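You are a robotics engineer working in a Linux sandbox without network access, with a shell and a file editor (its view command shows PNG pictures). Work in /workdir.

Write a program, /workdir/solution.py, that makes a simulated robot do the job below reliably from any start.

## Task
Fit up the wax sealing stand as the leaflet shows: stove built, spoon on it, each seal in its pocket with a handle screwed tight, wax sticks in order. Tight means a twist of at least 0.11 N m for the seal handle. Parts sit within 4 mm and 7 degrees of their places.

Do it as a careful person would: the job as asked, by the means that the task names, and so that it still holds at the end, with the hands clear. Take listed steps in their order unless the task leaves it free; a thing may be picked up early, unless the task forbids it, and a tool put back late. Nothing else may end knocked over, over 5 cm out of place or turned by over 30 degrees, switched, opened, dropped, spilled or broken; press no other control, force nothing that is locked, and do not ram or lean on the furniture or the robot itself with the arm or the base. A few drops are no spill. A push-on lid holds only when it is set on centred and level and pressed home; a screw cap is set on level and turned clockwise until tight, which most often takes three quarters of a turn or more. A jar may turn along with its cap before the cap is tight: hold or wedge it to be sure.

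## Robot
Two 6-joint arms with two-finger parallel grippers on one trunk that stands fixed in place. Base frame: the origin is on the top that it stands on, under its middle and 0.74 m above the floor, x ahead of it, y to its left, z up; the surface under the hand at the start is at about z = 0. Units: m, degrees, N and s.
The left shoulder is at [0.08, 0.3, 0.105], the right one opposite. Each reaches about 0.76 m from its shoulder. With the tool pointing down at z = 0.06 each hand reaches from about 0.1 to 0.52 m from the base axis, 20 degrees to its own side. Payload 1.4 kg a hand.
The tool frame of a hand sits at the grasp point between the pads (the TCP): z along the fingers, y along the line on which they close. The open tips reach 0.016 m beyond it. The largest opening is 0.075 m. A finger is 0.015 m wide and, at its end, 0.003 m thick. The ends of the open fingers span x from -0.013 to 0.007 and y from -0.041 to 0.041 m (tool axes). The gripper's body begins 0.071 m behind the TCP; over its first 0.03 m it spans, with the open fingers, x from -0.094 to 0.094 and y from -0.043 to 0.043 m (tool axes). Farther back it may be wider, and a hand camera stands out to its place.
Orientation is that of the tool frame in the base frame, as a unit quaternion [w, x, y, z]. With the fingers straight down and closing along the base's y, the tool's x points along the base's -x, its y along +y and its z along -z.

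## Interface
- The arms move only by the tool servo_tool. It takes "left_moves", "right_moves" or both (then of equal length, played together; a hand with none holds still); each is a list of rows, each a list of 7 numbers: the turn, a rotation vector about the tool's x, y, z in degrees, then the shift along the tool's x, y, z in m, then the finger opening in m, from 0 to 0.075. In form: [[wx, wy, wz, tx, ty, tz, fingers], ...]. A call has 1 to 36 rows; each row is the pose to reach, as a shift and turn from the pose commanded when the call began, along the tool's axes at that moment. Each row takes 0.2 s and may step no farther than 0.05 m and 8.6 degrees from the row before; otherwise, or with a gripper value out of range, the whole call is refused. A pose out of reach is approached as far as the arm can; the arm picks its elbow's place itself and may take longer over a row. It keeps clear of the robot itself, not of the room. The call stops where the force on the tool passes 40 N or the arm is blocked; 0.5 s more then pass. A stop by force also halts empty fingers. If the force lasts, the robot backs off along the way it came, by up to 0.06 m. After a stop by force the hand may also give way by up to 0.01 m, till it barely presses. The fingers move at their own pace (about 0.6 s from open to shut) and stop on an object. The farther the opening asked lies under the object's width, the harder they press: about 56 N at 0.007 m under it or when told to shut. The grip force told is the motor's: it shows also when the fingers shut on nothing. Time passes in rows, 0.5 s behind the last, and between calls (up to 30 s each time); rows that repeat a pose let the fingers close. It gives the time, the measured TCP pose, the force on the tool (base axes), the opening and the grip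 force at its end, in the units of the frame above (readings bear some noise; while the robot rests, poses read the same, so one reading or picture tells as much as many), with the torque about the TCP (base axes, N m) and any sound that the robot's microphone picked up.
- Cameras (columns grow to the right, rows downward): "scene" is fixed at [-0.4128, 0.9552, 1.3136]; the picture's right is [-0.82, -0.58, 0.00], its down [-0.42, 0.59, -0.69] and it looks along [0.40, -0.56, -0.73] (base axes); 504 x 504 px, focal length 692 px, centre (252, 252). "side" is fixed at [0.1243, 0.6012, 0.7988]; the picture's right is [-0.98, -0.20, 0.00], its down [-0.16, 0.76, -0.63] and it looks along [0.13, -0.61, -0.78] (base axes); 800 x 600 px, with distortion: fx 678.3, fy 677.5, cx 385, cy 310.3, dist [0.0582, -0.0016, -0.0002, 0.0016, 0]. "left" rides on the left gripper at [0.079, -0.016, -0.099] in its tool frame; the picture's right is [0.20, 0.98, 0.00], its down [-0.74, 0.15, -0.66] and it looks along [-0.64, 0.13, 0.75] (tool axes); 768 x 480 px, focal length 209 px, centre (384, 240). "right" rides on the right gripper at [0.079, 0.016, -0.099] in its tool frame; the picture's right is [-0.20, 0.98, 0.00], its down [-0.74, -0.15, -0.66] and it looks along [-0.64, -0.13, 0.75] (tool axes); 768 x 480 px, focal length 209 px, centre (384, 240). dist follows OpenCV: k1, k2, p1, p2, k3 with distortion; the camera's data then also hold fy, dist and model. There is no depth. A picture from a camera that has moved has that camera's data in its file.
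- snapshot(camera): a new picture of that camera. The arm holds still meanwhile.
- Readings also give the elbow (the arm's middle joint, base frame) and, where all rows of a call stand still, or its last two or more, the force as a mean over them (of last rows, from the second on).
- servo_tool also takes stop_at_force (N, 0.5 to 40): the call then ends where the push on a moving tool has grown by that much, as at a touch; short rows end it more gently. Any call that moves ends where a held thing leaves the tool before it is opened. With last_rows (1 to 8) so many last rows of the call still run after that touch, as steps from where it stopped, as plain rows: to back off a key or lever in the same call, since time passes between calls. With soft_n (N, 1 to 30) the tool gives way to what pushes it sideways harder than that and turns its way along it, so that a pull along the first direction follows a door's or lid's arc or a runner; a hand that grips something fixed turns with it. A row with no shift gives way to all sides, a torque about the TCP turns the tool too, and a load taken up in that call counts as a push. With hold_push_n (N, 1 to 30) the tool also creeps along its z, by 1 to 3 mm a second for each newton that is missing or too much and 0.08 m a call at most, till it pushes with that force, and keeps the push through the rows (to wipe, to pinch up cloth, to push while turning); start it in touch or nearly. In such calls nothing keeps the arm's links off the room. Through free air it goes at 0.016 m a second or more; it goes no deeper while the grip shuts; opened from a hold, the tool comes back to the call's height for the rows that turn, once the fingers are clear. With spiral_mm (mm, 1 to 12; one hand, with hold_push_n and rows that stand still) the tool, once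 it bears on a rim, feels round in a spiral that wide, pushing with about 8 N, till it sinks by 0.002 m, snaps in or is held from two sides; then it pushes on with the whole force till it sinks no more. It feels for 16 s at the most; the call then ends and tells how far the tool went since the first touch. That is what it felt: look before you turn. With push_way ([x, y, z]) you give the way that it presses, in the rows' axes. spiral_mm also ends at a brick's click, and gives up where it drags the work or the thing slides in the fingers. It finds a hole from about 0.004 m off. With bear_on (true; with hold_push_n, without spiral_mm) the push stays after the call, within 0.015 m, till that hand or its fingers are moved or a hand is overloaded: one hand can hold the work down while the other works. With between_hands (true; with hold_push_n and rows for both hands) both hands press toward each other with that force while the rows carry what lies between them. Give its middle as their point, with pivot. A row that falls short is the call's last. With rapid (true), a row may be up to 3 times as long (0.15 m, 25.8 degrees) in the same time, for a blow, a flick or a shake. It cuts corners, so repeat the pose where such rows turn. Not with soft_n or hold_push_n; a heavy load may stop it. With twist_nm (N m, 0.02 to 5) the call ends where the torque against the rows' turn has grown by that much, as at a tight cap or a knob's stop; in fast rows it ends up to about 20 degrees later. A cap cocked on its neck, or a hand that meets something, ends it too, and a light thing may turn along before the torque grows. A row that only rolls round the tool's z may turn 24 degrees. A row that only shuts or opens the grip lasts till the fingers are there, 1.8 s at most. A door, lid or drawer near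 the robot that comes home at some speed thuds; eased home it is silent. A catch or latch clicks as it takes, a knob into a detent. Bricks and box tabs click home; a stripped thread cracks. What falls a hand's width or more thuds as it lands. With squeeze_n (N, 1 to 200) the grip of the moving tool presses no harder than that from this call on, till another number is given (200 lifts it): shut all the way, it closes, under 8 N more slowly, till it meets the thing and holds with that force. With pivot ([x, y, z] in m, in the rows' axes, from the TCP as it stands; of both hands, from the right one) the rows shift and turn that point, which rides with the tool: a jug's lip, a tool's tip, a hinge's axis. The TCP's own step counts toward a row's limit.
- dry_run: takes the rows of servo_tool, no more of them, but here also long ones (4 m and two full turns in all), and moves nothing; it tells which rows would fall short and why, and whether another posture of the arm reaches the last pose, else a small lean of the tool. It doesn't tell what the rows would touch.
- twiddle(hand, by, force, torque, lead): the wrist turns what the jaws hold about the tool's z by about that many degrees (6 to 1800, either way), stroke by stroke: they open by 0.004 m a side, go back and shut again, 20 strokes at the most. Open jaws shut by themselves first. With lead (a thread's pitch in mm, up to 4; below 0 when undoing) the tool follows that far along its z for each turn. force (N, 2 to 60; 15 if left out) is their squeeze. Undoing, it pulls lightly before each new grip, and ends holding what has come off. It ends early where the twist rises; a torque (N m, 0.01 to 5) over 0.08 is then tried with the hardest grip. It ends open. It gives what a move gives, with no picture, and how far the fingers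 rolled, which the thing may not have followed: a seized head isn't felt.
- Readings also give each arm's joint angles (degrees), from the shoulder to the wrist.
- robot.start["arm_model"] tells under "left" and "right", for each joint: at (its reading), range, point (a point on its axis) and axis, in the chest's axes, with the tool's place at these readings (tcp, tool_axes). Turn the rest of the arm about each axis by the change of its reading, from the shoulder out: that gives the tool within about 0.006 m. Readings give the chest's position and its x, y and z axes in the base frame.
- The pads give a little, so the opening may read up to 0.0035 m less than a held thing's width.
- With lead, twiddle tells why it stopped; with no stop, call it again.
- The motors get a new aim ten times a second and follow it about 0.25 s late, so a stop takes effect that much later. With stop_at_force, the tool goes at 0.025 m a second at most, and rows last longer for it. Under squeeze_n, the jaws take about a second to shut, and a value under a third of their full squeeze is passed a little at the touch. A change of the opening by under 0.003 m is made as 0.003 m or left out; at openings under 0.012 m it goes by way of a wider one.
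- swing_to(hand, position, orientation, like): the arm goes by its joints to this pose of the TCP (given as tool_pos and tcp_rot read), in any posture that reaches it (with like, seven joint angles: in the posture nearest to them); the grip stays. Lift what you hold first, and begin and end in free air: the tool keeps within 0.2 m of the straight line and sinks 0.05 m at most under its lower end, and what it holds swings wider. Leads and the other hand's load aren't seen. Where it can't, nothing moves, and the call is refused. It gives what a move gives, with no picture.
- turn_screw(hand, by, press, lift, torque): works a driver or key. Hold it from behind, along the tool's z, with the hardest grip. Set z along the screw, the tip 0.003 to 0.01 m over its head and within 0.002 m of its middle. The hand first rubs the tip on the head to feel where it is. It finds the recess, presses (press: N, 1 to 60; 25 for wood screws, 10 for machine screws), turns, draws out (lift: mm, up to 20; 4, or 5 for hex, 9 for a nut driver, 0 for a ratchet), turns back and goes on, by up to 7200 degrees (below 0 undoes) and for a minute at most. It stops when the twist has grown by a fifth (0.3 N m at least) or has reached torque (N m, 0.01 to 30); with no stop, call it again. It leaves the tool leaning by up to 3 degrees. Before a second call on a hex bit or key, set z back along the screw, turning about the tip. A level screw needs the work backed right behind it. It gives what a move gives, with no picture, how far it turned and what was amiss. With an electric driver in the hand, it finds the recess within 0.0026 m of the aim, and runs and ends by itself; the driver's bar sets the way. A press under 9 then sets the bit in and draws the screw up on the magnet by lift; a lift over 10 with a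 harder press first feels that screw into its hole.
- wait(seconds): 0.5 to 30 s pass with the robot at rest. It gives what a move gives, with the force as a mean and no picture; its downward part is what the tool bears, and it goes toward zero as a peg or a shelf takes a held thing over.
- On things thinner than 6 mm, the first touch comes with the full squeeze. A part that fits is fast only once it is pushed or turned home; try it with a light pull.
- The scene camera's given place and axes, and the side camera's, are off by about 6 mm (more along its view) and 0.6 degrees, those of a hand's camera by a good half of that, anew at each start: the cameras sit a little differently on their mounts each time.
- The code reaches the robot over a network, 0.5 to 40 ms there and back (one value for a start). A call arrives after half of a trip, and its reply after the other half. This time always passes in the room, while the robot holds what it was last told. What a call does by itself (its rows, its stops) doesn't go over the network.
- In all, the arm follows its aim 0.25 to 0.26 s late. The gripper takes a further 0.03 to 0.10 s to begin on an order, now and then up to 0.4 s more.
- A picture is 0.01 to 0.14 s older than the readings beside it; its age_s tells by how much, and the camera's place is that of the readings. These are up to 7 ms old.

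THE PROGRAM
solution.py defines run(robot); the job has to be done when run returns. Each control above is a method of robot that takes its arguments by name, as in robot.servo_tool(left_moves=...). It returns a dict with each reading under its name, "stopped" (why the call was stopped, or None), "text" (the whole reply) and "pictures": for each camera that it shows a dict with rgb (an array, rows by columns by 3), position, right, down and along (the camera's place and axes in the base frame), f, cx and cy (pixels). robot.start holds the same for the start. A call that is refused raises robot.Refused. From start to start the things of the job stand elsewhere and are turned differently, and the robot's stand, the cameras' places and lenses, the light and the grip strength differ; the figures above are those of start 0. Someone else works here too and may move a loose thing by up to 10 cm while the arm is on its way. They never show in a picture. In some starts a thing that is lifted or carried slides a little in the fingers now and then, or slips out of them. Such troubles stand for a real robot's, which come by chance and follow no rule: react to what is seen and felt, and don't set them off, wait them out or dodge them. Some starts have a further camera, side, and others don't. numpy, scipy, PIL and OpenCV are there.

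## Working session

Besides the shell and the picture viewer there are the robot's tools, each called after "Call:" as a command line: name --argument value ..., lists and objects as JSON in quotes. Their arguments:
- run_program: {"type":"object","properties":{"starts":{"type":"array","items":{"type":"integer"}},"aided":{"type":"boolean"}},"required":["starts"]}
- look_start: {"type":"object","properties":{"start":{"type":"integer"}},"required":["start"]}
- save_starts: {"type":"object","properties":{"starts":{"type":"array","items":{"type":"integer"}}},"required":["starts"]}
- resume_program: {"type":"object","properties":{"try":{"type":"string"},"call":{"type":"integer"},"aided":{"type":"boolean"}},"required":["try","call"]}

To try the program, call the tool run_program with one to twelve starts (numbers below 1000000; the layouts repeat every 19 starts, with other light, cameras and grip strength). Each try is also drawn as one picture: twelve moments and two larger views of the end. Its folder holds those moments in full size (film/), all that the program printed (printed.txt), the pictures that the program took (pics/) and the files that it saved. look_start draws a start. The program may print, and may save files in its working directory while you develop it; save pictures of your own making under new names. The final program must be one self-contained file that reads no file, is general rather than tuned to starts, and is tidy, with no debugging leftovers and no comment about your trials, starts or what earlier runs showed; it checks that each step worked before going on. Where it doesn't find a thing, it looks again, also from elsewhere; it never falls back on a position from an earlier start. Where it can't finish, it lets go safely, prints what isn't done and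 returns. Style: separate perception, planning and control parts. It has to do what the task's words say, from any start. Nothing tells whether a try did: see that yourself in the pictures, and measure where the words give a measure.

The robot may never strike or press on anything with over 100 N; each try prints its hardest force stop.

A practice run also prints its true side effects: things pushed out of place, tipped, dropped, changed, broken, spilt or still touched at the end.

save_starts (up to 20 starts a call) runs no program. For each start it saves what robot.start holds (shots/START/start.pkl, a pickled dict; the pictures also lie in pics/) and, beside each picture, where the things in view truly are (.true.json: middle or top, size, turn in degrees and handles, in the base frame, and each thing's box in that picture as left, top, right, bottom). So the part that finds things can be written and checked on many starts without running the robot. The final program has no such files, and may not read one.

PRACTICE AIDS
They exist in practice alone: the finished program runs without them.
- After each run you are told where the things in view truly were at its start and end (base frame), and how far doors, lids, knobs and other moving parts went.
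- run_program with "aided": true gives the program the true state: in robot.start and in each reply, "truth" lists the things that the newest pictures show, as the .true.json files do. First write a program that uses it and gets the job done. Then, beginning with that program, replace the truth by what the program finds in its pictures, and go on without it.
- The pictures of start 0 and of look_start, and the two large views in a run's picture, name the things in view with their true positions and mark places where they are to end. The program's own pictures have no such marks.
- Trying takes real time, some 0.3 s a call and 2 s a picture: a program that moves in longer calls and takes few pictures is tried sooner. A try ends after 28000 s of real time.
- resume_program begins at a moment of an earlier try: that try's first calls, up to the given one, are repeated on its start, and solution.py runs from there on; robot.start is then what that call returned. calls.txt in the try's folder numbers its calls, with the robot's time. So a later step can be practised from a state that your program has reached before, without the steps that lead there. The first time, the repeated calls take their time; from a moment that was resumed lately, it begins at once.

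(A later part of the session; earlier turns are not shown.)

```bash
cd /workdir && ls && wc -l src/* && grep -n "SLIDES" -n src/*.py && diff tmp/src_ctx10/30_fit.py src/30_fit.py
```

```text
__pycache__
ana1.py
ana2.py
ba.py
ba_run.py
build.sh
dev.py
ds2.py
ds3.py
ds4.py
errm.py
errm2.py
final.py
fing.py
fing2.py
fixd.py
kin.py
loc0.py
loc_run.py
main.py
mkds.py
orth.py
pics
py
replay.py
runs
shots
shp.py
solution.py
src
start0
t1.py
tmp
tools_cam.py
tools_mont.py
xp.py
   149 src/00_head.py
    15 src/01_dev.py
    74 src/05_solid.py
   371 src/10_things.py
   326 src/20_picture.py
    70 src/30_fit.py
   105 src/35_scene.py
   199 src/37_find.py
   176 src/40_kin.py
   272 src/45_plan.py
   190 src/60_arm.py
   351 src/70_skills.py
   115 src/80_job.py
  2413 total
src/30_fit.py:48:SLIDES = np.outer([0.004, 0.008, 0.012, 0.016, 0.02], [1, -1]).ravel()
src/30_fit.py:65:            start, reaches = best.pose @ raised((kept.pose - best.pose)[:3, 3] @ pose[:3, 2] + SLIDES[k // 2 % 10]), (3, 2, 1.5)
47a48,50
> SLIDES = np.outer([0.004, 0.008, 0.012, 0.016, 0.02], [1, -1]).ravel()
> 
> 
50c53
<     def attempt(slide, turn, **options):
---
>     def play(slide, turn):
54,57c57
<         if options:
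<             step = draws.multivariate_normal(np.zeros(6), covariance / 2)
<             options['start'] = nudged(options['start'], step * draws.choice([0.4, 1]))
<         return fit_shape(kind.shape, pose, covariance, views, screens, 0.0001, **options)
---
>         return covariance
59,62c59,66
<     kept = best = attempt(0.0007, 1.5)
<     draws = np.random.default_rng(0)
<     for _ in range(tries * (kept.support < 0.75)):
<         fit = attempt(0.004, 8, start=best.pose, reaches=(8, 5, 3, 2, 1.5)[draws.integers(3):])
---
>     kept = best = fit_shape(kind.shape, pose, play(0.0007, 1.5), views, screens, 0.0001)
>     loose, draws = play(0.004, 8), np.random.default_rng(0)
>     for k in range(tries * (kept.support < 0.75)):
>         step = draws.multivariate_normal(np.zeros(6), loose / 2) * draws.choice([0.4, 1])
>         start, reaches = nudged(best.pose, step), (8, 5, 3, 2, 1.5)[draws.integers(3):]
>         if kind.rack and k % 2 == 0:  # only its ends tell whether a rod has slid along itself
>             start, reaches = best.pose @ raised((kept.pose - best.pose)[:3, 3] @ pose[:3, 2] + SLIDES[k // 2 % 10]), (3, 2, 1.5)
>         fit = fit_shape(kind.shape, pose, loose, views, screens, 0.0001, reaches, start)
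```

```bash
cd /workdir && cat src/30_fit.py
```

```text
def match_edges(shape, pose, picture, camera, reach, screens):
    """A shape's edge points in view, the pixels where they are seen, their normals and their strengths."""
    points, directions = shape.outline(carry(inv(pose), camera[:3, 3]))
    outer = carry(pose, points)
    pixels, tangents, _ = picture.edge_frames(outer, directions @ pose[:3, :3].T, camera)
    shown = picture.within(picture.free, pixels) & ((outer - camera[:3, 3]) @ camera[:3, 2] > 0.02)
    for screen, place in screens:
        if shown.any():
            shown[shown] = ~screen.crosses(carry(inv(place), outer[shown]), carry(inv(place), camera[:3, 3]))
    if not shown.any():
        return points[shown], pixels[shown], pixels[shown], np.zeros(0)
    seen, strengths = find_steps(picture.rgb, pixels[shown], tangents[shown], reach)
    return points[shown], seen, normals_of(tangents[shown]), strengths


@dataclass
class Fit:
    pose: np.ndarray
    covariance: np.ndarray
    count: int      # edge points in view
    support: float  # the share of them that the pictures bear out


def fit_shape(shape, guess, covariance, views, screens=(), play=0.0005, reaches=(4, 3, 2, 1.5), start=None):
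    """Fit a shape's edges to views, given as pictures with camera poses that may each be off by some play.
    Screens are shapes that may hide it."""
    stiffness = block_diag(np.linalg.inv(covariance), np.eye(3 * len(views)) / play ** 2)
    pose, offsets = guess if start is None else start, np.zeros((len(views), 3))
    for reach in reaches:
        matches = [match_edges(shape, pose, picture, shifted(camera, offset), reach, screens)
                   for (picture, camera), offset in zip(views, offsets)]
        levers, strengths = np.vstack([match[0] for match in matches]), np.concatenate([match[3] for match in matches])
        for scale in (reach / 2, reach / 3, reach / 4):
            errors, slopes = zip(*[picture.misfit(shifted(camera, offset), carry(pose, points), seen, normals)
                                   for (picture, camera), offset, (points, seen, normals, _)
                                   in zip(views, offsets, matches)])
            by_views = block_diag(*[slope[:, :3] for slope in slopes])
            errors, slopes = np.concatenate(errors), -np.vstack(slopes)[:, :3]
            slopes = np.c_[slopes, np.cross(levers @ pose[:3, :3].T, slopes), by_views]
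            weighted = slopes.T * (robust_weights(errors, scale) * np.clip(strengths / 0.15 - 0.3, 0, 1) / 6)
            left = np.linalg.inv(weighted @ slopes + stiffness)
            step = -left @ (weighted @ errors + stiffness @ np.r_[gap(pose, guess), offsets.ravel()])
            pose, offsets = nudged(pose, step[:6]), offsets + step[6:].reshape(-1, 3)
    borne_out = np.clip(strengths / 0.1 - 0.4, 0, 1) * np.exp(-(errors / 0.9) ** 2)
    return Fit(pose, left[:6, :6], len(errors), borne_out.sum() / (len(errors) + 3))


SLIDES = np.outer([0.004, 0.008, 0.012, 0.016, 0.02], [1, -1]).ravel()


def fit_in_hand(kind, pose, views, screens, tries):
    """Two fits of a held part, all in the tool's frame: where it was, and the best of some tries as if it had slid."""
    def play(slide, turn):
        covariance = doubt([slide, 0.0003, slide], [0.5, turn, 0.5], lever=-pose[:3, 3])
        if kind.roller is not None:
            covariance += doubt([0] * 3, [2 * turn, 0, 0], pose[:3, :3], pose[:3, :3] @ kind.roller)
        return covariance

    kept = best = fit_shape(kind.shape, pose, play(0.0007, 1.5), views, screens, 0.0001)
    loose, draws = play(0.004, 8), np.random.default_rng(0)
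    for k in range(tries * (kept.support < 0.75)):
        step = draws.multivariate_normal(np.zeros(6), loose / 2) * draws.choice([0.4, 1])
        start, reaches = nudged(best.pose, step), (8, 5, 3, 2, 1.5)[draws.integers(3):]
        if kind.rack and k % 2 == 0:  # only its ends tell whether a rod has slid along itself
            start, reaches = best.pose @ raised((kept.pose - best.pose)[:3, 3] @ pose[:3, 2] + SLIDES[k // 2 % 10]), (3, 2, 1.5)
        fit = fit_shape(kind.shape, pose, loose, views, screens, 0.0001, reaches, start)
        best = fit if fit.support > best.support and fit.count > 0.7 * kept.count else best
    return kept, best
```

```bash
cd /workdir && cat src/00_head.py src/01_dev.py src/05_solid.py src/10_things.py
```

```text
"""Fit up the wax sealing stand as its leaflet shows.

All poses are 4x4 matrices in the cell frame: the origin lies on the table under the middle of the stand, x points
away from the robot, z up. Every hand-camera picture is located in that frame from the stand's edges and the board's
grid, which also calibrates the arms.

Parts of this file: geometry, the things of the job, perception, planning, control, the job's steps.
"""
import itertools
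import re
from collections import Counter
from dataclasses import dataclass
from functools import cached_property
from operator import attrgetter, itemgetter

import cv2
import numpy as np
from scipy.linalg import block_diag
from scipy.spatial.transform import Rotation

# ======================================================================================================== geometry

X, Y, Z = np.eye(3)
rad, deg = np.radians, np.degrees


def unit(v):
    return v / (np.linalg.norm(v, axis=-1, keepdims=True) + 1e-12)


def wrap(angle, period=2 * np.pi):
    return (angle + period / 2) % period - period / 2


def rot(vector):
    """Rotation matrices of one or many rotation vectors."""
    vector = np.asarray(vector, float)
    if vector.ndim == 1:
        return cv2.Rodrigues(vector)[0]
    angle, cross = np.linalg.norm(vector, axis=-1)[..., None, None], np.cross(np.eye(3), unit(vector)[..., None, :])
    return np.eye(3) + np.sin(angle) * cross + (1 - np.cos(angle)) * cross @ cross


def spin(axis, angle):
    return rot(np.multiply.outer(angle, axis))


def rotvec(matrix):
    return Rotation.from_matrix(matrix).as_rotvec()


def frame(position=(0, 0, 0), rotation=np.eye(3)):
    position, rotation = np.asarray(position, float), np.asarray(rotation, float)
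    pose = np.zeros(np.broadcast_shapes(position.shape[:-1], rotation.shape[:-2]) + (4, 4))
    pose[..., :3, :3], pose[..., :3, 3], pose[..., 3, 3] = rotation, position, 1
    return pose


def level_frame(x, y, yaw):
    return frame((x, y, 0), spin(Z, yaw))


def inv(pose):
    return np.linalg.inv(pose)


def carry(pose, points):
    """Points given in a frame, seen from outside it."""
    origin = pose[..., None, :3, 3] if np.ndim(points) > 1 else pose[..., :3, 3]
    return np.asarray(points) @ np.swapaxes(pose[..., :3, :3], -1, -2) + origin


def shifted(pose, offset):
    return frame(pose[..., :3, 3] + offset, pose[..., :3, :3])


def turned(pose, vector, about):
    return frame(about, rot(vector)) @ frame(-np.asarray(about)) @ pose


def nudged(pose, step):
    """The pose shifted by step[:3] and turned about its own origin by step[3:], both in outer axes."""
    return frame(pose[..., :3, 3] + step[:3], rot(step[3:]) @ pose[..., :3, :3])


def gap(pose, origin):
    """The step that nudges origin to pose."""
    return np.r_[pose[:3, 3] - origin[:3, 3], rotvec(pose[:3, :3] @ origin[:3, :3].T)]


def doubt(shift, turn, axes=np.eye(3), lever=(0, 0, 0)):
    """A pose's covariance from spreads (m, degrees) along axes, turning about a point at lever from its origin."""
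    turns = axes * rad(turn)
    root = np.block([[axes * shift, np.cross(lever, turns.T).T], [np.zeros((3, 3)), turns]])
    return root @ root.T


def tool_pose(position, yaw=0.0, pitch=0.0, lean=0.0):
    """Fingers down; pitch swings them outward along the yaw direction, lean swings them sideways."""
    return frame(position, spin(Z, yaw) @ spin(X, lean) @ spin(Y, -np.asarray(pitch)) @ np.diag([-1.0, 1, -1]))


def heading(vector):
    return np.arctan2(vector[..., 1], vector[..., 0])


def angle_between(a, b):
    return np.arccos(np.clip(np.sum(unit(a) * unit(b), axis=-1), -1, 1))


def turn_between(a, b):
    """The rotation vector that takes one direction to another by the shortest way."""
    return unit(np.cross(a, b)) * angle_between(a, b)


def off_line(points, start, end):
    """How far points are from the line between two ends."""
    way = end - start
    shares = np.sum((points - start) * way, -1, keepdims=True) / np.sum(way * way, -1, keepdims=True)
    return np.linalg.norm(points - start - shares.clip(0, 1) * way, axis=-1)


def ring(a, b=None, count=24, start=0.0):
    """Corners of a polygon on an ellipse, anticlockwise."""
    t = start + np.arange(count) * 2 * np.pi / count
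    return np.c_[a * np.cos(t), (b or a) * np.sin(t)]


def rectangle(a, b=None):
    return np.array([[1, 1], [-1, 1], [-1, -1], [1, -1]]) * [a, b or a]


def at_height(corners, z):
    return np.c_[corners, np.full(len(corners), z)]


def along_edges(corners, step, closed=True, margin=0.0):
    """Points on a polyline's edges, about a step apart, and the directions there."""
    corners = np.asarray(corners, float)
    points, directions = [], []
    for a, b in zip(corners, np.roll(corners, -1, 0) if closed else corners[1:]):
        direction = unit(b - a)
        a, b = a + margin * direction, b - margin * direction
        count = max(1, round(np.linalg.norm(b - a) / step))
        points.append(a + np.outer((np.arange(count) + 0.5) / count, b - a))
        directions.append(np.tile(direction, (count, 1)))
    return np.vstack(points), np.vstack(directions)


def log(*a):
    with open('my.txt','a') as f: print(*a,file=f)
def fmt(g): return ' '.join('%.1f'%v for v in g[:3]*1e3)+' | '+' '.join('%.1f'%v for v in deg(g[3:]))
def true_at(part,scene): return TRUE(part,scene)
def true_held(arm,pose): return HELD(arm,pose)
def now(job): return NOW(job)
def where():
    import traceback,sys
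    return ' '.join('%s:%d'%(f.name,f.lineno) for f in traceback.extract_tb(sys.exc_info()[2]))
FORCE_WITNESS=False
np.set_printoptions(suppress=True,precision=1,linewidth=200)
TROUBLES=[]
def dev_cap(job):
    TROUBLES.append(1)
    if len(TROUBLES)>=7 or float(now(job).split('/')[0])>2100: raise RuntimeError('dev cap')
class Solid:
    """A stack of rings with equal corner counts, bottom to top; each pair of rings spans a convex piece."""

    def __init__(self, rings, marks=()):
        """Marks are further outlines on the top (+1) or bottom (-1) face, as (corners, face)."""
        self.rings = np.array(rings, float)
        low, high = self.rings[:-1], self.rings[1:]
        sides = unit(np.cross(np.roll(high, -1, 1) - low, high - np.roll(low, -1, 1)))
        top = unit(np.cross(high[-1], np.roll(high[-1], -1, 0)).sum(0))
        normals = np.concatenate([sides, np.broadcast_to([top, -top], (len(sides), 2, 3))], 1)
        anchors = np.concatenate([low, high[:, :1], low[:, :1]], 1)
        self.planes = np.concatenate([normals, np.sum(normals * anchors, -1, keepdims=True)], -1)
        faces = np.concatenate([np.broadcast_to(-top, sides[:1].shape), sides, np.broadcast_to(top, sides[:1].shape)])
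        edges = [(self.rings, np.roll(self.rings, -1, 1), faces[:-1], faces[1:]),
                 (low, high, np.roll(sides, 1, 1), sides)]
        edges += [(corners, np.roll(corners, -1, 0), np.tile(face * top, (len(corners), 1)), 0 * corners)
                  for corners, face in marks]
        self.edges = np.concatenate([np.stack(group, -2).reshape(-1, 4, 3) for group in edges])

    def crosses(self, points, eye):
        """Whether the lines from points to an eye pass through this solid."""
        heights = points @ self.planes[..., :3].reshape(-1, 3).T - self.planes[..., 3].ravel() + 3e-4
        rates = (eye - points) @ self.planes[..., :3].reshape(-1, 3).T
        shares = (-heights / np.where(rates == 0, 1e-12, rates)).reshape(len(points), *self.planes.shape[:2])
        leaving = rates.reshape(shares.shape) >= 0
        first, last = np.where(leaving, 0, shares).max(-1), np.where(leaving, shares, 1).min(-1)
        return (np.maximum(first, 0) < np.minimum(last, 1)).any(-1)

    def distance(self, points):
        """How far points are from this solid, at least; negative inside."""
        heights = points @ self.planes[..., :3].reshape(-1, 3).T - self.planes[..., 3].ravel()
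        return heights.reshape(len(points), *self.planes.shape[:2]).max(-1).min(-1)


def prism(corners, bottom, top, marks=()):
    return Solid([at_height(corners, bottom), at_height(corners, top)], marks)


def lathe(profile, marks=(), count=20, pose=np.eye(4)):
    """A solid of revolution from pairs of height and radius."""
    return Solid([carry(pose, at_height(ring(radius, count=count), z)) for z, radius in profile], marks)


class Shape:
    """Solids that move as one, with points sampled on their edges."""

    def __init__(self, *solids):
        self.solids = solids
        self.corners = np.vstack([solid.rings.reshape(-1, 3) for solid in solids])
        starts, ends, left, right = np.concatenate([solid.edges for solid in solids]).swapaxes(0, 1)
        lengths = np.linalg.norm(ends - starts, axis=1)
        counts = np.ceil(lengths / 0.003).astype(int)
        edge = np.repeat(np.arange(len(counts)), counts)
        shares = np.concatenate([(np.arange(count) + 0.5) / count for count in counts])
        self.points = starts[edge] + (ends - starts)[edge] * shares[:, None]
        self.directions, self.left, self.right = unit(ends - starts)[edge], left[edge], right[edge]
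        self.sharp = np.sum(self.left * self.right, 1) < 0.65

    def crosses(self, points, eye):
        return np.any([solid.crosses(points, eye) for solid in self.solids], 0)

    def distance(self, points):
        return np.min([solid.distance(points) for solid in self.solids], 0)

    def outline(self, eye):
        """The edge points that show from an eye, and the edges' directions."""
        sights = eye - self.points
        left, right = np.sum(self.left * sights, 1) > 0, np.sum(self.right * sights, 1) > 0
        shown = (left != right) | (left & right & self.sharp)
        shown &= np.abs(np.sum(unit(sights) * self.directions, 1)) < 0.93
        shown[shown] = ~self.crosses(self.points[shown], eye)
        return self.points[shown], self.directions[shown]


# =========================================================================================== the things of the job

STAND_AHEAD = np.array([0.38, 0.0])  # in the robot's frame: where the search for the stand begins
BOARD_TOP, STAND_TOP, RACK_TOP = 0.009, 0.039, 0.025
BOARD = rectangle(0.165, 0.38) + [-0.06, 0]
TABLE = rectangle(0.32, 0.53) + [-0.06, 0]  # as much of it as matters
STAND = rectangle(0.068, 0.14)
GRID = 0.02
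STOVE = np.array([0.025, 0.04])
TRIPOD = ring(0.0265, count=3, start=rad(-90))
STICK_HOLES = {'red': np.array([-0.044, 0.112]), 'green': np.array([-0.044, 0.072]), 'blue': np.array([-0.044, 0.032])}
POCKETS = {'square': np.array([0.036, -0.04]), 'hexagon': np.array([0.036, -0.106]), 'oval': np.array([-0.032, -0.073])}
SEAL_FACES = {'square': rectangle(0.011), 'hexagon': ring(0.0145, count=6, start=rad(30)),
              'oval': ring(0.01, 0.0165, 20)}
OPENINGS = ([ring(0.0195) + STOVE] + [1.03 * SEAL_FACES[name] + POCKETS[name] for name in POCKETS]
            + [ring(0.0042, count=8) + STOVE + hole for hole in TRIPOD]
            + [rectangle(0.0058) + hole for hole in STICK_HOLES.values()])
RACK_XS, LEG_RACK_Y, STICK_RACK_Y = (-0.03, 0.015, 0.06), 0.2, 0.265
RACKS = [rectangle(0.058, 0.0131) + [0.015, y] for y in (LEG_RACK_Y, STICK_RACK_Y)]
LYING = frame(rotation=spin(Y, np.pi / 2))

STAND_SHAPE = Shape(prism(STAND, BOARD_TOP, STAND_TOP),
                    prism(ring(0.003, count=8) + [0.025, 0.12], STAND_TOP, 0.077),
                    prism(rectangle(0.011, 0.003) + [0.025, 0.12], 0.077, 0.083),
                    *[prism(rectangle(0.002, 0.003) + [x, 0.12], 0.083, 0.093) for x in (0.016, 0.034)])
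FITTINGS_SHAPE = Shape(prism(rectangle(0.015, 0.008) + [-0.145, 0.1], 0, 0.015),
                       *[prism(rack, 0, RACK_TOP) for rack in RACKS],
                       *[prism(ring(0.003, count=6) + [x, -0.27], 0, 0.016) for x in (-0.06, 0, 0.06)])
BOARD_SHAPE = Shape(prism(BOARD, 0, BOARD_TOP), *FITTINGS_SHAPE.solids)
BOARD_LABEL = rectangle(0.02, 0.06) + [-0.205, 0.305]
LEAFLET_FOOT, LEAFLET_TOP, LEAFLET_BACK = np.array([0.12, 0, 0]), np.array([0.272, 0, 0.265]), 0.32
LEAFLET_WIDTH, LEAFLET_PLAY, LEAFLET_DRAWING = 0.42, 0.07, np.array([-0.172, -0.032])  # the dark view from above, in y
UNSEEN_SHAPE = Shape(prism(TABLE, 0, 0.036), prism(rectangle(0.058, 0.045) + [0.015, 0.233], 0, 0.1))
SURROUNDS_SHAPE = Shape(*[prism(rectangle(0.5, 0.05) + [-0.1, y], 0, 0.6) for y in (-0.63, 0.63)])  # never looked at
ROBOT_SHAPE = Shape(prism(ring(0.06, count=12), 0, 0.07), prism(ring(0.03, count=8), 0, 0.5),
                    *[prism(rectangle(0.045, 0.1) + [0.06, y], 0, 0.02) for y in (-0.3, 0.3)],
                    *[prism(ring(0.06, count=8) + [0.065, y], 0, 0.15) for y in (-0.3, 0.3)])


def leaflet_shape(width):
    rows = np.linspace(LEAFLET_FOOT, LEAFLET_TOP, 40)
    return Shape(Solid([at_height(rectangle((LEAFLET_BACK - x) / 2, width / 2) + [(LEAFLET_BACK + x) / 2, 0], z)
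                        for x, _, z in rows]))


# Colours against the board's, as the logarithms of red over green, green, and blue over green: means and spreads.
COLOURS = {'board': ([0, 0, 0], [0.06, 0.35, 0.06]), 'white': ([0.24, 0.45, -0.21], [0.06, 0.3, 0.08]),
           'walnut': ([0.49, -0.66, -0.37], [0.08, 0.35, 0.1]), 'brass': ([0.5, -0.2, -0.93], [0.16, 0.5, 0.28]),
           'copper': ([0.78, -0.5, -0.59], [0.2, 0.6, 0.19]), 'beech': ([0.45, 0.1, -0.48], [0.08, 0.3, 0.1]),
           'black': ([0.2, -0.75, -0.1], [0.06, 0.35, 0.06]), 'maroon': ([0.85, -0.75, -0.15], [0.18, 0.3, 0.09]),
           'red': ([1.34, -0.98, -0.14], [0.25, 0.35, 0.13]), 'green': ([-0.4, -0.51, -0.49], [0.26, 0.3, 0.12]),
           'blue': ([-0.15, -0.51, 0.43], [0.19, 0.3, 0.14])}
AKIN = [{'red', 'maroon'}, {'copper', 'beech'}, {'copper', 'brass'}]  # easily taken for each other
TINT = {name: number for number, name in enumerate([*COLOURS, 'rim', 'hidden'])}

FULL_OPENING = 0.075
# A fingertip's outline as the hand camera sees it, and the finger's hull: tool x, distance outward of the pad, tool z.
FINGER_OUTLINE = 1e-3 * np.array([[-22.6, -0.4, -6.9], [-3.5, -0.9, 13.9], [6.5, -0.5, 14.9], [7.5, 1.7, 14.2],
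                                  [7.6, 6.4, -12.5], [7.7, 16.3, -36.5]])
FINGER_HULLS = [1e-3 * np.array([[-3.5, 0, 14.5], [7.5, 0, 14.8], [7.5, 1.8, 14.4], [7.6, 6.4, -12.5], [7.6, 0, -12.5],
                                 [-27, 0, -12.5]]),
                1e-3 * np.array([[7.6, 6.4, -12.5], [7.6, 0, -12.5], [-27, 0, -12.5], [8, 0, -66], [8, 30, -66],
                                 [-70, 0, -66], [-70, 30, -66]])]
BODY_HULL = np.array(list(itertools.product((-0.08, 0.0), (-0.06, 0.06), (-0.064, -0.1))))


def on_finger(points, side, opening):
    return np.c_[points[:, 0], side * (points[:, 1] + opening / 2), points[:, 2]]


def finger_points(depths):
    """Points on a finger's pad and on its back, at depths along the tool's z."""
    knots = [-0.066, -0.0365, -0.0125, 0.015]
    points = []
    for z in depths:
        rear = np.interp(z, knots, [-0.07, -0.047, -0.027, -0.0035])
        thick = np.interp(z, knots, [0.03, 0.0163, 0.0064, 0.002])
        points += [(x, w, z) for x in np.linspace(rear, 0.0076, int((0.0076 - rear) / 0.007) + 2) for w in (0, thick)]
    return np.array(points)


def block_points(low, high, step=0.02):
    axes = [np.linspace(a, b, int((b - a) / step) + 2) for a, b in zip(low, high)]
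    points = np.array(list(itertools.product(*axes)))
    return points[((points == low) | (points == high)).any(1)]


FINGER = finger_points([0.015, 0.01, 0.004, -0.003, -0.0125, -0.023, -0.0365, -0.05])
HAND = np.vstack([block_points([-0.09, -0.052, -0.1], [0.008, 0.052, -0.068]),
                  block_points([-0.074, -0.03, -0.19], [-0.014, 0.03, -0.12], 0.035),
                  block_points([0.068, -0.03, -0.128], [0.105, 0.03, -0.088], 0.025)])
WRIST = block_points([-0.03, -0.03, -0.03], [0.08, 0.03, 0.1], 0.04)
# Balls (x, y, z, radius) that the robot keeps clear of its own body: the camera, the gripper's body, the fingers.
HAND_BALLS = np.array([(0.088, 0, -0.107, 0.03)]
                      + [(x, y, -0.08, 0.03) for x in (-0.085, -0.04, 0.005) for y in (-0.045, 0, 0.045)]
                      + [(x, side * y, z, 0.005) for side in (-1, 1)
                         for x, y, z in [(0.005, 0.04, 0.012), (0.008, 0.05, -0.03), (-0.03, 0.045, -0.02)]])


@dataclass
class Grasps:
    tools: np.ndarray  # tool poses in the part's frame
    widths: np.ndarray
    costs: np.ndarray

    def __add__(self, other):
        return Grasps(*(np.concatenate(pair) for pair in zip(vars(self).values(), vars(other).values())))

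    def __getitem__(self, index):
        return Grasps(self.tools[index], self.widths[index], self.costs[index])


def pinches(places, width, reach, rise, pitches=range(-20, 41, 10), cost=0.0):
    """Grasps at places whose y is the closing line and whose z is up. The fingertips come down to reach under a place,
    and the pads bear up to rise over it."""
    pad = finger_points(np.linspace(0.015, -0.03, 46))[::2]
    tools = []
    for pitch in rad(pitches):
        points = carry(tool_pose((0, 0, 0), 0, pitch), pad)
        bearing = points[points[:, 2] <= points[:, 2].min() + reach + rise]
        tools.append(tool_pose((-bearing[:, 0].mean(), 0, -reach - points[:, 2].min()), 0, pitch))
    tools = (np.reshape(places, (-1, 1, 4, 4)) @ np.array(tools)).reshape(-1, 4, 4)
    return Grasps(tools, np.full(len(tools), width), np.full(len(tools), cost))


ROUND = 24  # so many turns stand for all turns of a round part
ANY_PITCH = range(-30, 31, 15)


def turns(count, start=0.0):
    return frame(rotation=spin(Z, start + np.arange(count) * 2 * np.pi / count))


def raised(z):
    return frame(np.multiply.outer(z, Z))


def sideways(heights, count):
    """Places on the axis of a part that lies on one of so many sides, either way round."""
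    return raised(heights)[..., None, None, :, :] @ turns(count)[:, None] @ inv(LYING) @ turns(2)


@dataclass(eq=False)
class Kind:
    """A kind of part. Its frame lies at the middle of its foot, as it stands in the finished stand."""
    name: str
    shape: Shape
    symmetry: np.ndarray  # turns that leave it looking the same
    grasps: Grasps
    rests: np.ndarray     # its poses on level ground, the usual one first
    spots: np.ndarray     # points in it, each with the tint that shows there
    squeeze: float = 55
    rack: float = None    # the y of the rack in which it is stored
    roller: np.ndarray = None  # a point on the axis along its x about which it can roll between the pads

    @cached_property
    def middle(self):
        return carry(self.symmetry, (self.shape.corners.min(0) + self.shape.corners.max(0)) / 2).mean(0)

    @cached_property
    def reach(self):
        """How far it stands out from each axis through its middle."""
        return np.linalg.norm(np.cross((self.shape.corners - self.middle)[:, None], np.eye(3)), axis=2).max(0)

    @property
    def stores(self):
        return frame(np.reshape([(x, self.rack, BOARD_TOP) for x in RACK_XS if self.rack], (-1, 3)))

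    def nearest_up(self, poses):
        """The direction in the part that points up in the level rest nearest to each pose."""
        ups = poses[..., 2, :3]
        if len(self.symmetry) == ROUND:
            rests = carry(frame(rotation=spin(Z, heading(ups))), np.abs(self.rests[:, 2, :3]))
        else:
            rests = (self.rests[:, None] @ self.symmetry)[..., 2, :3].reshape(-1, 3) + 0 * ups[..., None, :]
        nearest = np.sum(rests * ups[..., None, :], -1).argmax(-1)
        return np.take_along_axis(rests, nearest[..., None, None], -2)[..., 0, :]

    def doubt(self, pose, shift, turn):
        """The covariance of a pose, from spreads of the middle (m) and of the turns about it (degrees)."""
        return doubt(shift, turn, lever=pose[:3, :3] @ self.middle)

    def lean(self, poses):
        """How far poses are tilted out of a level rest."""
        return angle_between(poses[..., 2, :3], self.nearest_up(poses))

    def aligned(self, pose, like):
        """Of the poses in which it looks as it does in one, the nearest to another."""
        turn = inv(pose) @ like
        angle = np.arctan2(turn[1, 0] - turn[0, 1], turn[0, 0] + turn[1, 1])
        left = 0 if len(self.symmetry) == ROUND else wrap(angle, 2 * np.pi / len(self.symmetry))
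        return pose @ frame(rotation=spin(Z, angle - left))

    def near(self, pose, other, shift, turn):
        """Whether two poses agree within a shift of the middle and a turn in degrees."""
        miss = gap(self.aligned(pose, other) @ frame(self.middle), other @ frame(self.middle))
        return np.linalg.norm(miss[:3]) < shift and np.linalg.norm(miss[3:]) < rad(turn)


def resting(shape, *tilts):
    """Poses on the ground z = 0 with the middle over the origin, for turns given as rotation vectors in degrees."""
    middle, rotations = (shape.corners.min(0) + shape.corners.max(0)) / 2, rot(rad(tilts))
    return np.array([frame(np.r_[-(turn @ middle)[:2], -(shape.corners @ turn[2]).min()], turn) for turn in rotations])


def spots(**groups):
    return np.vstack([np.c_[points, np.full(len(points), TINT[colour])] for colour, points in groups.items()])


def hoops(*profile, count=4):
    """Points on rings, given as pairs of height and radius."""
    return np.vstack([at_height(ring(radius, count=count, start=k), z) for k, (z, radius) in enumerate(profile)])


def tea_light():
    shape = Shape(lathe([(0, 0.019), (0.0148, 0.019)], count=28))
    return Kind('tea light', shape, turns(ROUND), pinches(raised(0.0128) @ turns(ROUND), 0.038, 0.004, 0.002),
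                resting(shape, (0, 0, 0)), spots(white=hoops((0.0145, 0.0155), (0.0145, 0.008), count=7),
                                                 rim=hoops((0.0148, 0.0187), count=16)), squeeze=15)


def stove_leg():
    shape = Shape(lathe([(0, 0.004), (0.061, 0.004)], count=12),
                  lathe([(0.061, 0.0023), (0.065, 0.002), (0.069, 0.0005)], count=8))
    grasps = (pinches(raised(0.05) @ turns(ROUND), 0.008, 0.01, 0.01, range(0, 41, 10))
              + pinches(sideways(0.048, ROUND), 0.008, 0.0032, 0.002, range(-40, 1, 10), 0.5)
              + pinches(sideways([0.003, 0.018, 0.033, 0.048, 0.058], ROUND), 0.008, 0.0025, 0.002, ANY_PITCH, 2))
    return Kind('stove leg', shape, turns(ROUND), grasps, resting(shape, (0, 90, 0), (0, 0, 0)),
                spots(brass=np.outer(np.linspace(0.003, 0.06, 16), Z)), rack=LEG_RACK_Y)


def stove_plate():
    corners = np.vstack([corner + 0.0077 * ring(1, count=12, start=heading(corner) - rad(60))[:5] for corner in TRIPOD])
    holes = [ring(0.0132)] + [ring(0.0027, count=8) + corner for corner in TRIPOD]
    shape = Shape(prism(corners, 0, 0.008, [(at_height(hole, 0.008), 1) for hole in holes]))
    across = turns(3)[:, None] @ frame((0, -0.0066, 0.004)) @ turns(2)
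    return Kind('stove plate', shape, turns(3), pinches(across, 0.055, 0.0032, 0.004, range(-10, 31, 10)),
                resting(shape, (0, 0, 0)), spots(black=at_height(along_edges(0.88 * corners, 0.009)[0], 0.006)))


def seal(name, count, width, start):
    face = SEAL_FACES[name]
    shape = Shape(prism(face, 0, 0.018), lathe([(0.018, 0.003), (0.027, 0.003)], count=10))
    grasps = (pinches(raised(0.014) @ turns(count, start), width, 0.004, 0.004)
              + pinches(raised(0.023) @ turns(ROUND), 0.006, 0.004, 0.004, range(-10, 31, 10), 0.6)
              + pinches(sideways(0.012, count), np.ptp(face[:, 1]), 0.004, 0.004, range(-50, 51, 10), 1)
              + pinches(sideways(0.0135, count) @ turns(1, rad(90)), 0.027, 0.005, 0.003, ANY_PITCH, 2))
    inner = along_edges(0.8 * face, 0.009)[0][::3 if name == 'oval' else 1]
    return Kind(f'{name} seal', shape, turns(count), grasps, resting(shape, (0, 0, 0), (0, 90, 0)),
                spots(brass=np.vstack([at_height(inner, 0.003), at_height(inner, 0.016), 0.021 * Z, 0.025 * Z])))


def seal_handle():
    profile = [(14, 7), (19, 6), (26, 6.7), (36, 8.9), (45, 11.6), (51, 12.9), (57, 13.1), (62.5, 12),
               (67.5, 9.2), (70.6, 4)]
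    shape = Shape(lathe([(0, 0.008), (0.014, 0.008)], [(at_height(ring(0.004, count=10), 0), -1)], 16),
                  lathe(1e-3 * np.array(profile), count=16))
    grasps = (pinches(raised(0.055) @ turns(ROUND), 0.026, 0.008, 0.004, range(0, 41, 10))
              + pinches(sideways(0.055, ROUND), 0.026, 0.008, 0.004, range(-40, 41, 10))
              + pinches(sideways(0.055, ROUND), 0.026, 0.0035, 0.004, range(-40, 41, 10), 2)
              + pinches(sideways(0.007, ROUND), 0.016, 0.005, 0.004, range(-40, 41, 10), 2))
    return Kind('seal handle', shape, turns(ROUND), grasps, resting(shape, (0, 84.5, 0), (0, 0, 0)),
                spots(brass=hoops((0.003, 0.005), (0.01, 0.005)),
                      maroon=hoops((0.02, 0.004), (0.032, 0.006), (0.044, 0.009), (0.055, 0.01), (0.066, 0.006))))


def melting_spoon():
    shape = Shape(lathe([(0, 0.004), (0.006, 0.0086), (0.012, 0.0107)]),
                  lathe([(0.012, 0.017), (0.0135, 0.017)], [(at_height(ring(0.0114), 0.0135), 1)]),
                  prism(rectangle(0.015, 0.0025) + [0.03, 0], 0.012, 0.0135),
                  lathe([(0.045, 0.0048), (0.048, 0.006), (0.098, 0.006), (0.102, 0.0036)], count=12,
                        pose=raised(0.0117) @ LYING))
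    along = frame([(x, 0, 0.0117) for x in (0.056, 0.064)])[:, None, None]
    rolls = frame(rotation=spin(X, rad(np.arange(-40, 41, 10))))[:, None]
    places = along @ rolls @ turns(2)
    grasps = pinches(places, 0.012, 0.005, 0.002) + pinches(places, 0.012, 0.003, 0.002, cost=1)
    grasps.costs += 0.7 * (grasps.tools[:, 0, 0] > 0)  # the fingers hide the bowl from the camera
    copper = np.vstack([hoops((0.013, 0.014), count=10), [(x, 0, 0.013) for x in (0.022, 0.03, 0.038)]])
    beech = carry(raised(0.0117) @ LYING, hoops(*[(z, 0.003) for z in np.linspace(0.049, 0.098, 7)], count=2))
    return Kind('melting spoon', shape, turns(1), grasps, resting(shape, (0, 3.4, 0)),
                spots(copper=copper, beech=beech), roller=0.0117 * Z)


def wax_stick(colour):
    shape = Shape(prism(rectangle(0.0053), 0, 0.09))
    grasps = (pinches(raised(0.076) @ turns(4), 0.011, 0.01, 0.01, range(0, 41, 10))
              + pinches(sideways(0.07, 4), 0.011, 0.0045, 0.003, range(-40, 1, 10), 0.5)
              + pinches(sideways(np.linspace(0.005, 0.085, 6), 4), 0.011, 0.002, 0.003, ANY_PITCH, 2))
    wax = np.vstack([at_height(rectangle(0.004), z) for z in np.linspace(0.02, 0.087, 5)])
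    return Kind(f'{colour} wax stick', shape, turns(4), grasps, resting(shape, (0, 90, 0), (0, 0, 0)),
                spots(**{colour: wax}), squeeze=25, rack=STICK_RACK_Y)


TEA_LIGHT, LEG, PLATE, HANDLE, SPOON = tea_light(), stove_leg(), stove_plate(), seal_handle(), melting_spoon()
SEALS = {'square': seal('square', 4, 0.022, 0), 'hexagon': seal('hexagon', 6, 0.025, rad(30)),
         'oval': seal('oval', 2, 0.02, rad(90))}
STICKS = {colour: wax_stick(colour) for colour in STICK_HOLES}


class Trouble(Exception):
    """A step did not go as planned."""


class Refusal(Trouble):
    """A move was not begun."""


class Impasse(Trouble):
    """A step could not be planned."""


BORNE_OUT = 0.32  # the least share of its edges that pictures show of a part where it truly is


@dataclass(eq=False)
class Seat:
    """A part's place in the stand's frame, and the way into it."""
    kind: Kind
    pose: np.ndarray
    depth: float         # how far the part sinks from the first touch on
    tilt: float = 0.0    # the lean at which its leading edge is slid home; negative where it goes over a stud
    leads: tuple = tuple(range(0, 360, 30))  # the directions in which it can be slid, in degrees
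    thread: float = 0.0  # how far it is then screwed down
    covers: tuple = ()   # the seats that have to be filled first
    borne_out: float = BORNE_OUT  # higher where a part that is stuck askew looks much as if it sat right

    @property
    def doubt(self):
        return self.kind.doubt(self.pose, [0.0008, 0.0008, 0.0008 + self.thread / 4], [1.2, 1.2, 2])

    def snapped(self, pose):
        """The pose in this seat that a pose comes close to; None if there is none."""
        exact = self.kind.aligned(shifted(self.pose, np.clip(pose[2, 3] - self.pose[2, 3], -self.thread, 0) * Z), pose)
        return exact if self.kind.near(pose, exact, 0.003, 5.5) else None


@dataclass(eq=False)
class Part:
    kind: Kind
    pose: np.ndarray = None   # in the cell, or in the stand's frame if it has a seat; None while it is held or lost
    doubt: np.ndarray = None  # that pose's covariance
    seat: Seat = None
    last: np.ndarray = None   # its pose in the cell when it was lost
    tight: bool = False


def sunk(kind, place, depth, tilt, *leads):
    return Seat(kind, frame((*place, STAND_TOP - depth)), depth, rad(tilt), *leads)


DIAGONALS = (45, 135, 225, 315)
THREAD_PITCH = 0.001


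def leaflet_order():
    """The seats in the order in which the leaflet fills them; of the legs, the far one comes first."""
    stove = [sunk(TEA_LIGHT, STOVE, 0.006, 5)] + [sunk(LEG, STOVE + hole, 0.0195, 10) for hole in TRIPOD[[1, 0, 2]]]
    plate = Seat(PLATE, frame((*STOVE, 0.0808)), 0.008, covers=tuple(stove))
    seals = [sunk(SEALS[name], POCKETS[name], 0.0078, 8, leads)
             for name, leads in [('square', DIAGONALS), ('hexagon', range(30, 360, 60)), ('oval', (90, 270))]]
    handles = [Seat(HANDLE, seat.pose @ raised(0.0222), 0.0048, -rad(8), thread=0.004, covers=(seat,))
               for seat in seals]
    spoon = Seat(SPOON, frame((*STOVE, 0.0778), spin(X, rad(1.5)) @ spin(Z, np.pi / 2)), 0.011, covers=(plate,),
                 borne_out=0.5)
    sticks = [sunk(STICKS[colour], hole, 0.02, 8, DIAGONALS) for colour, hole in STICK_HOLES.items()]
    return [*stove, plate, *seals, *handles, spoon, *sticks]


SEATS = leaflet_order()
```

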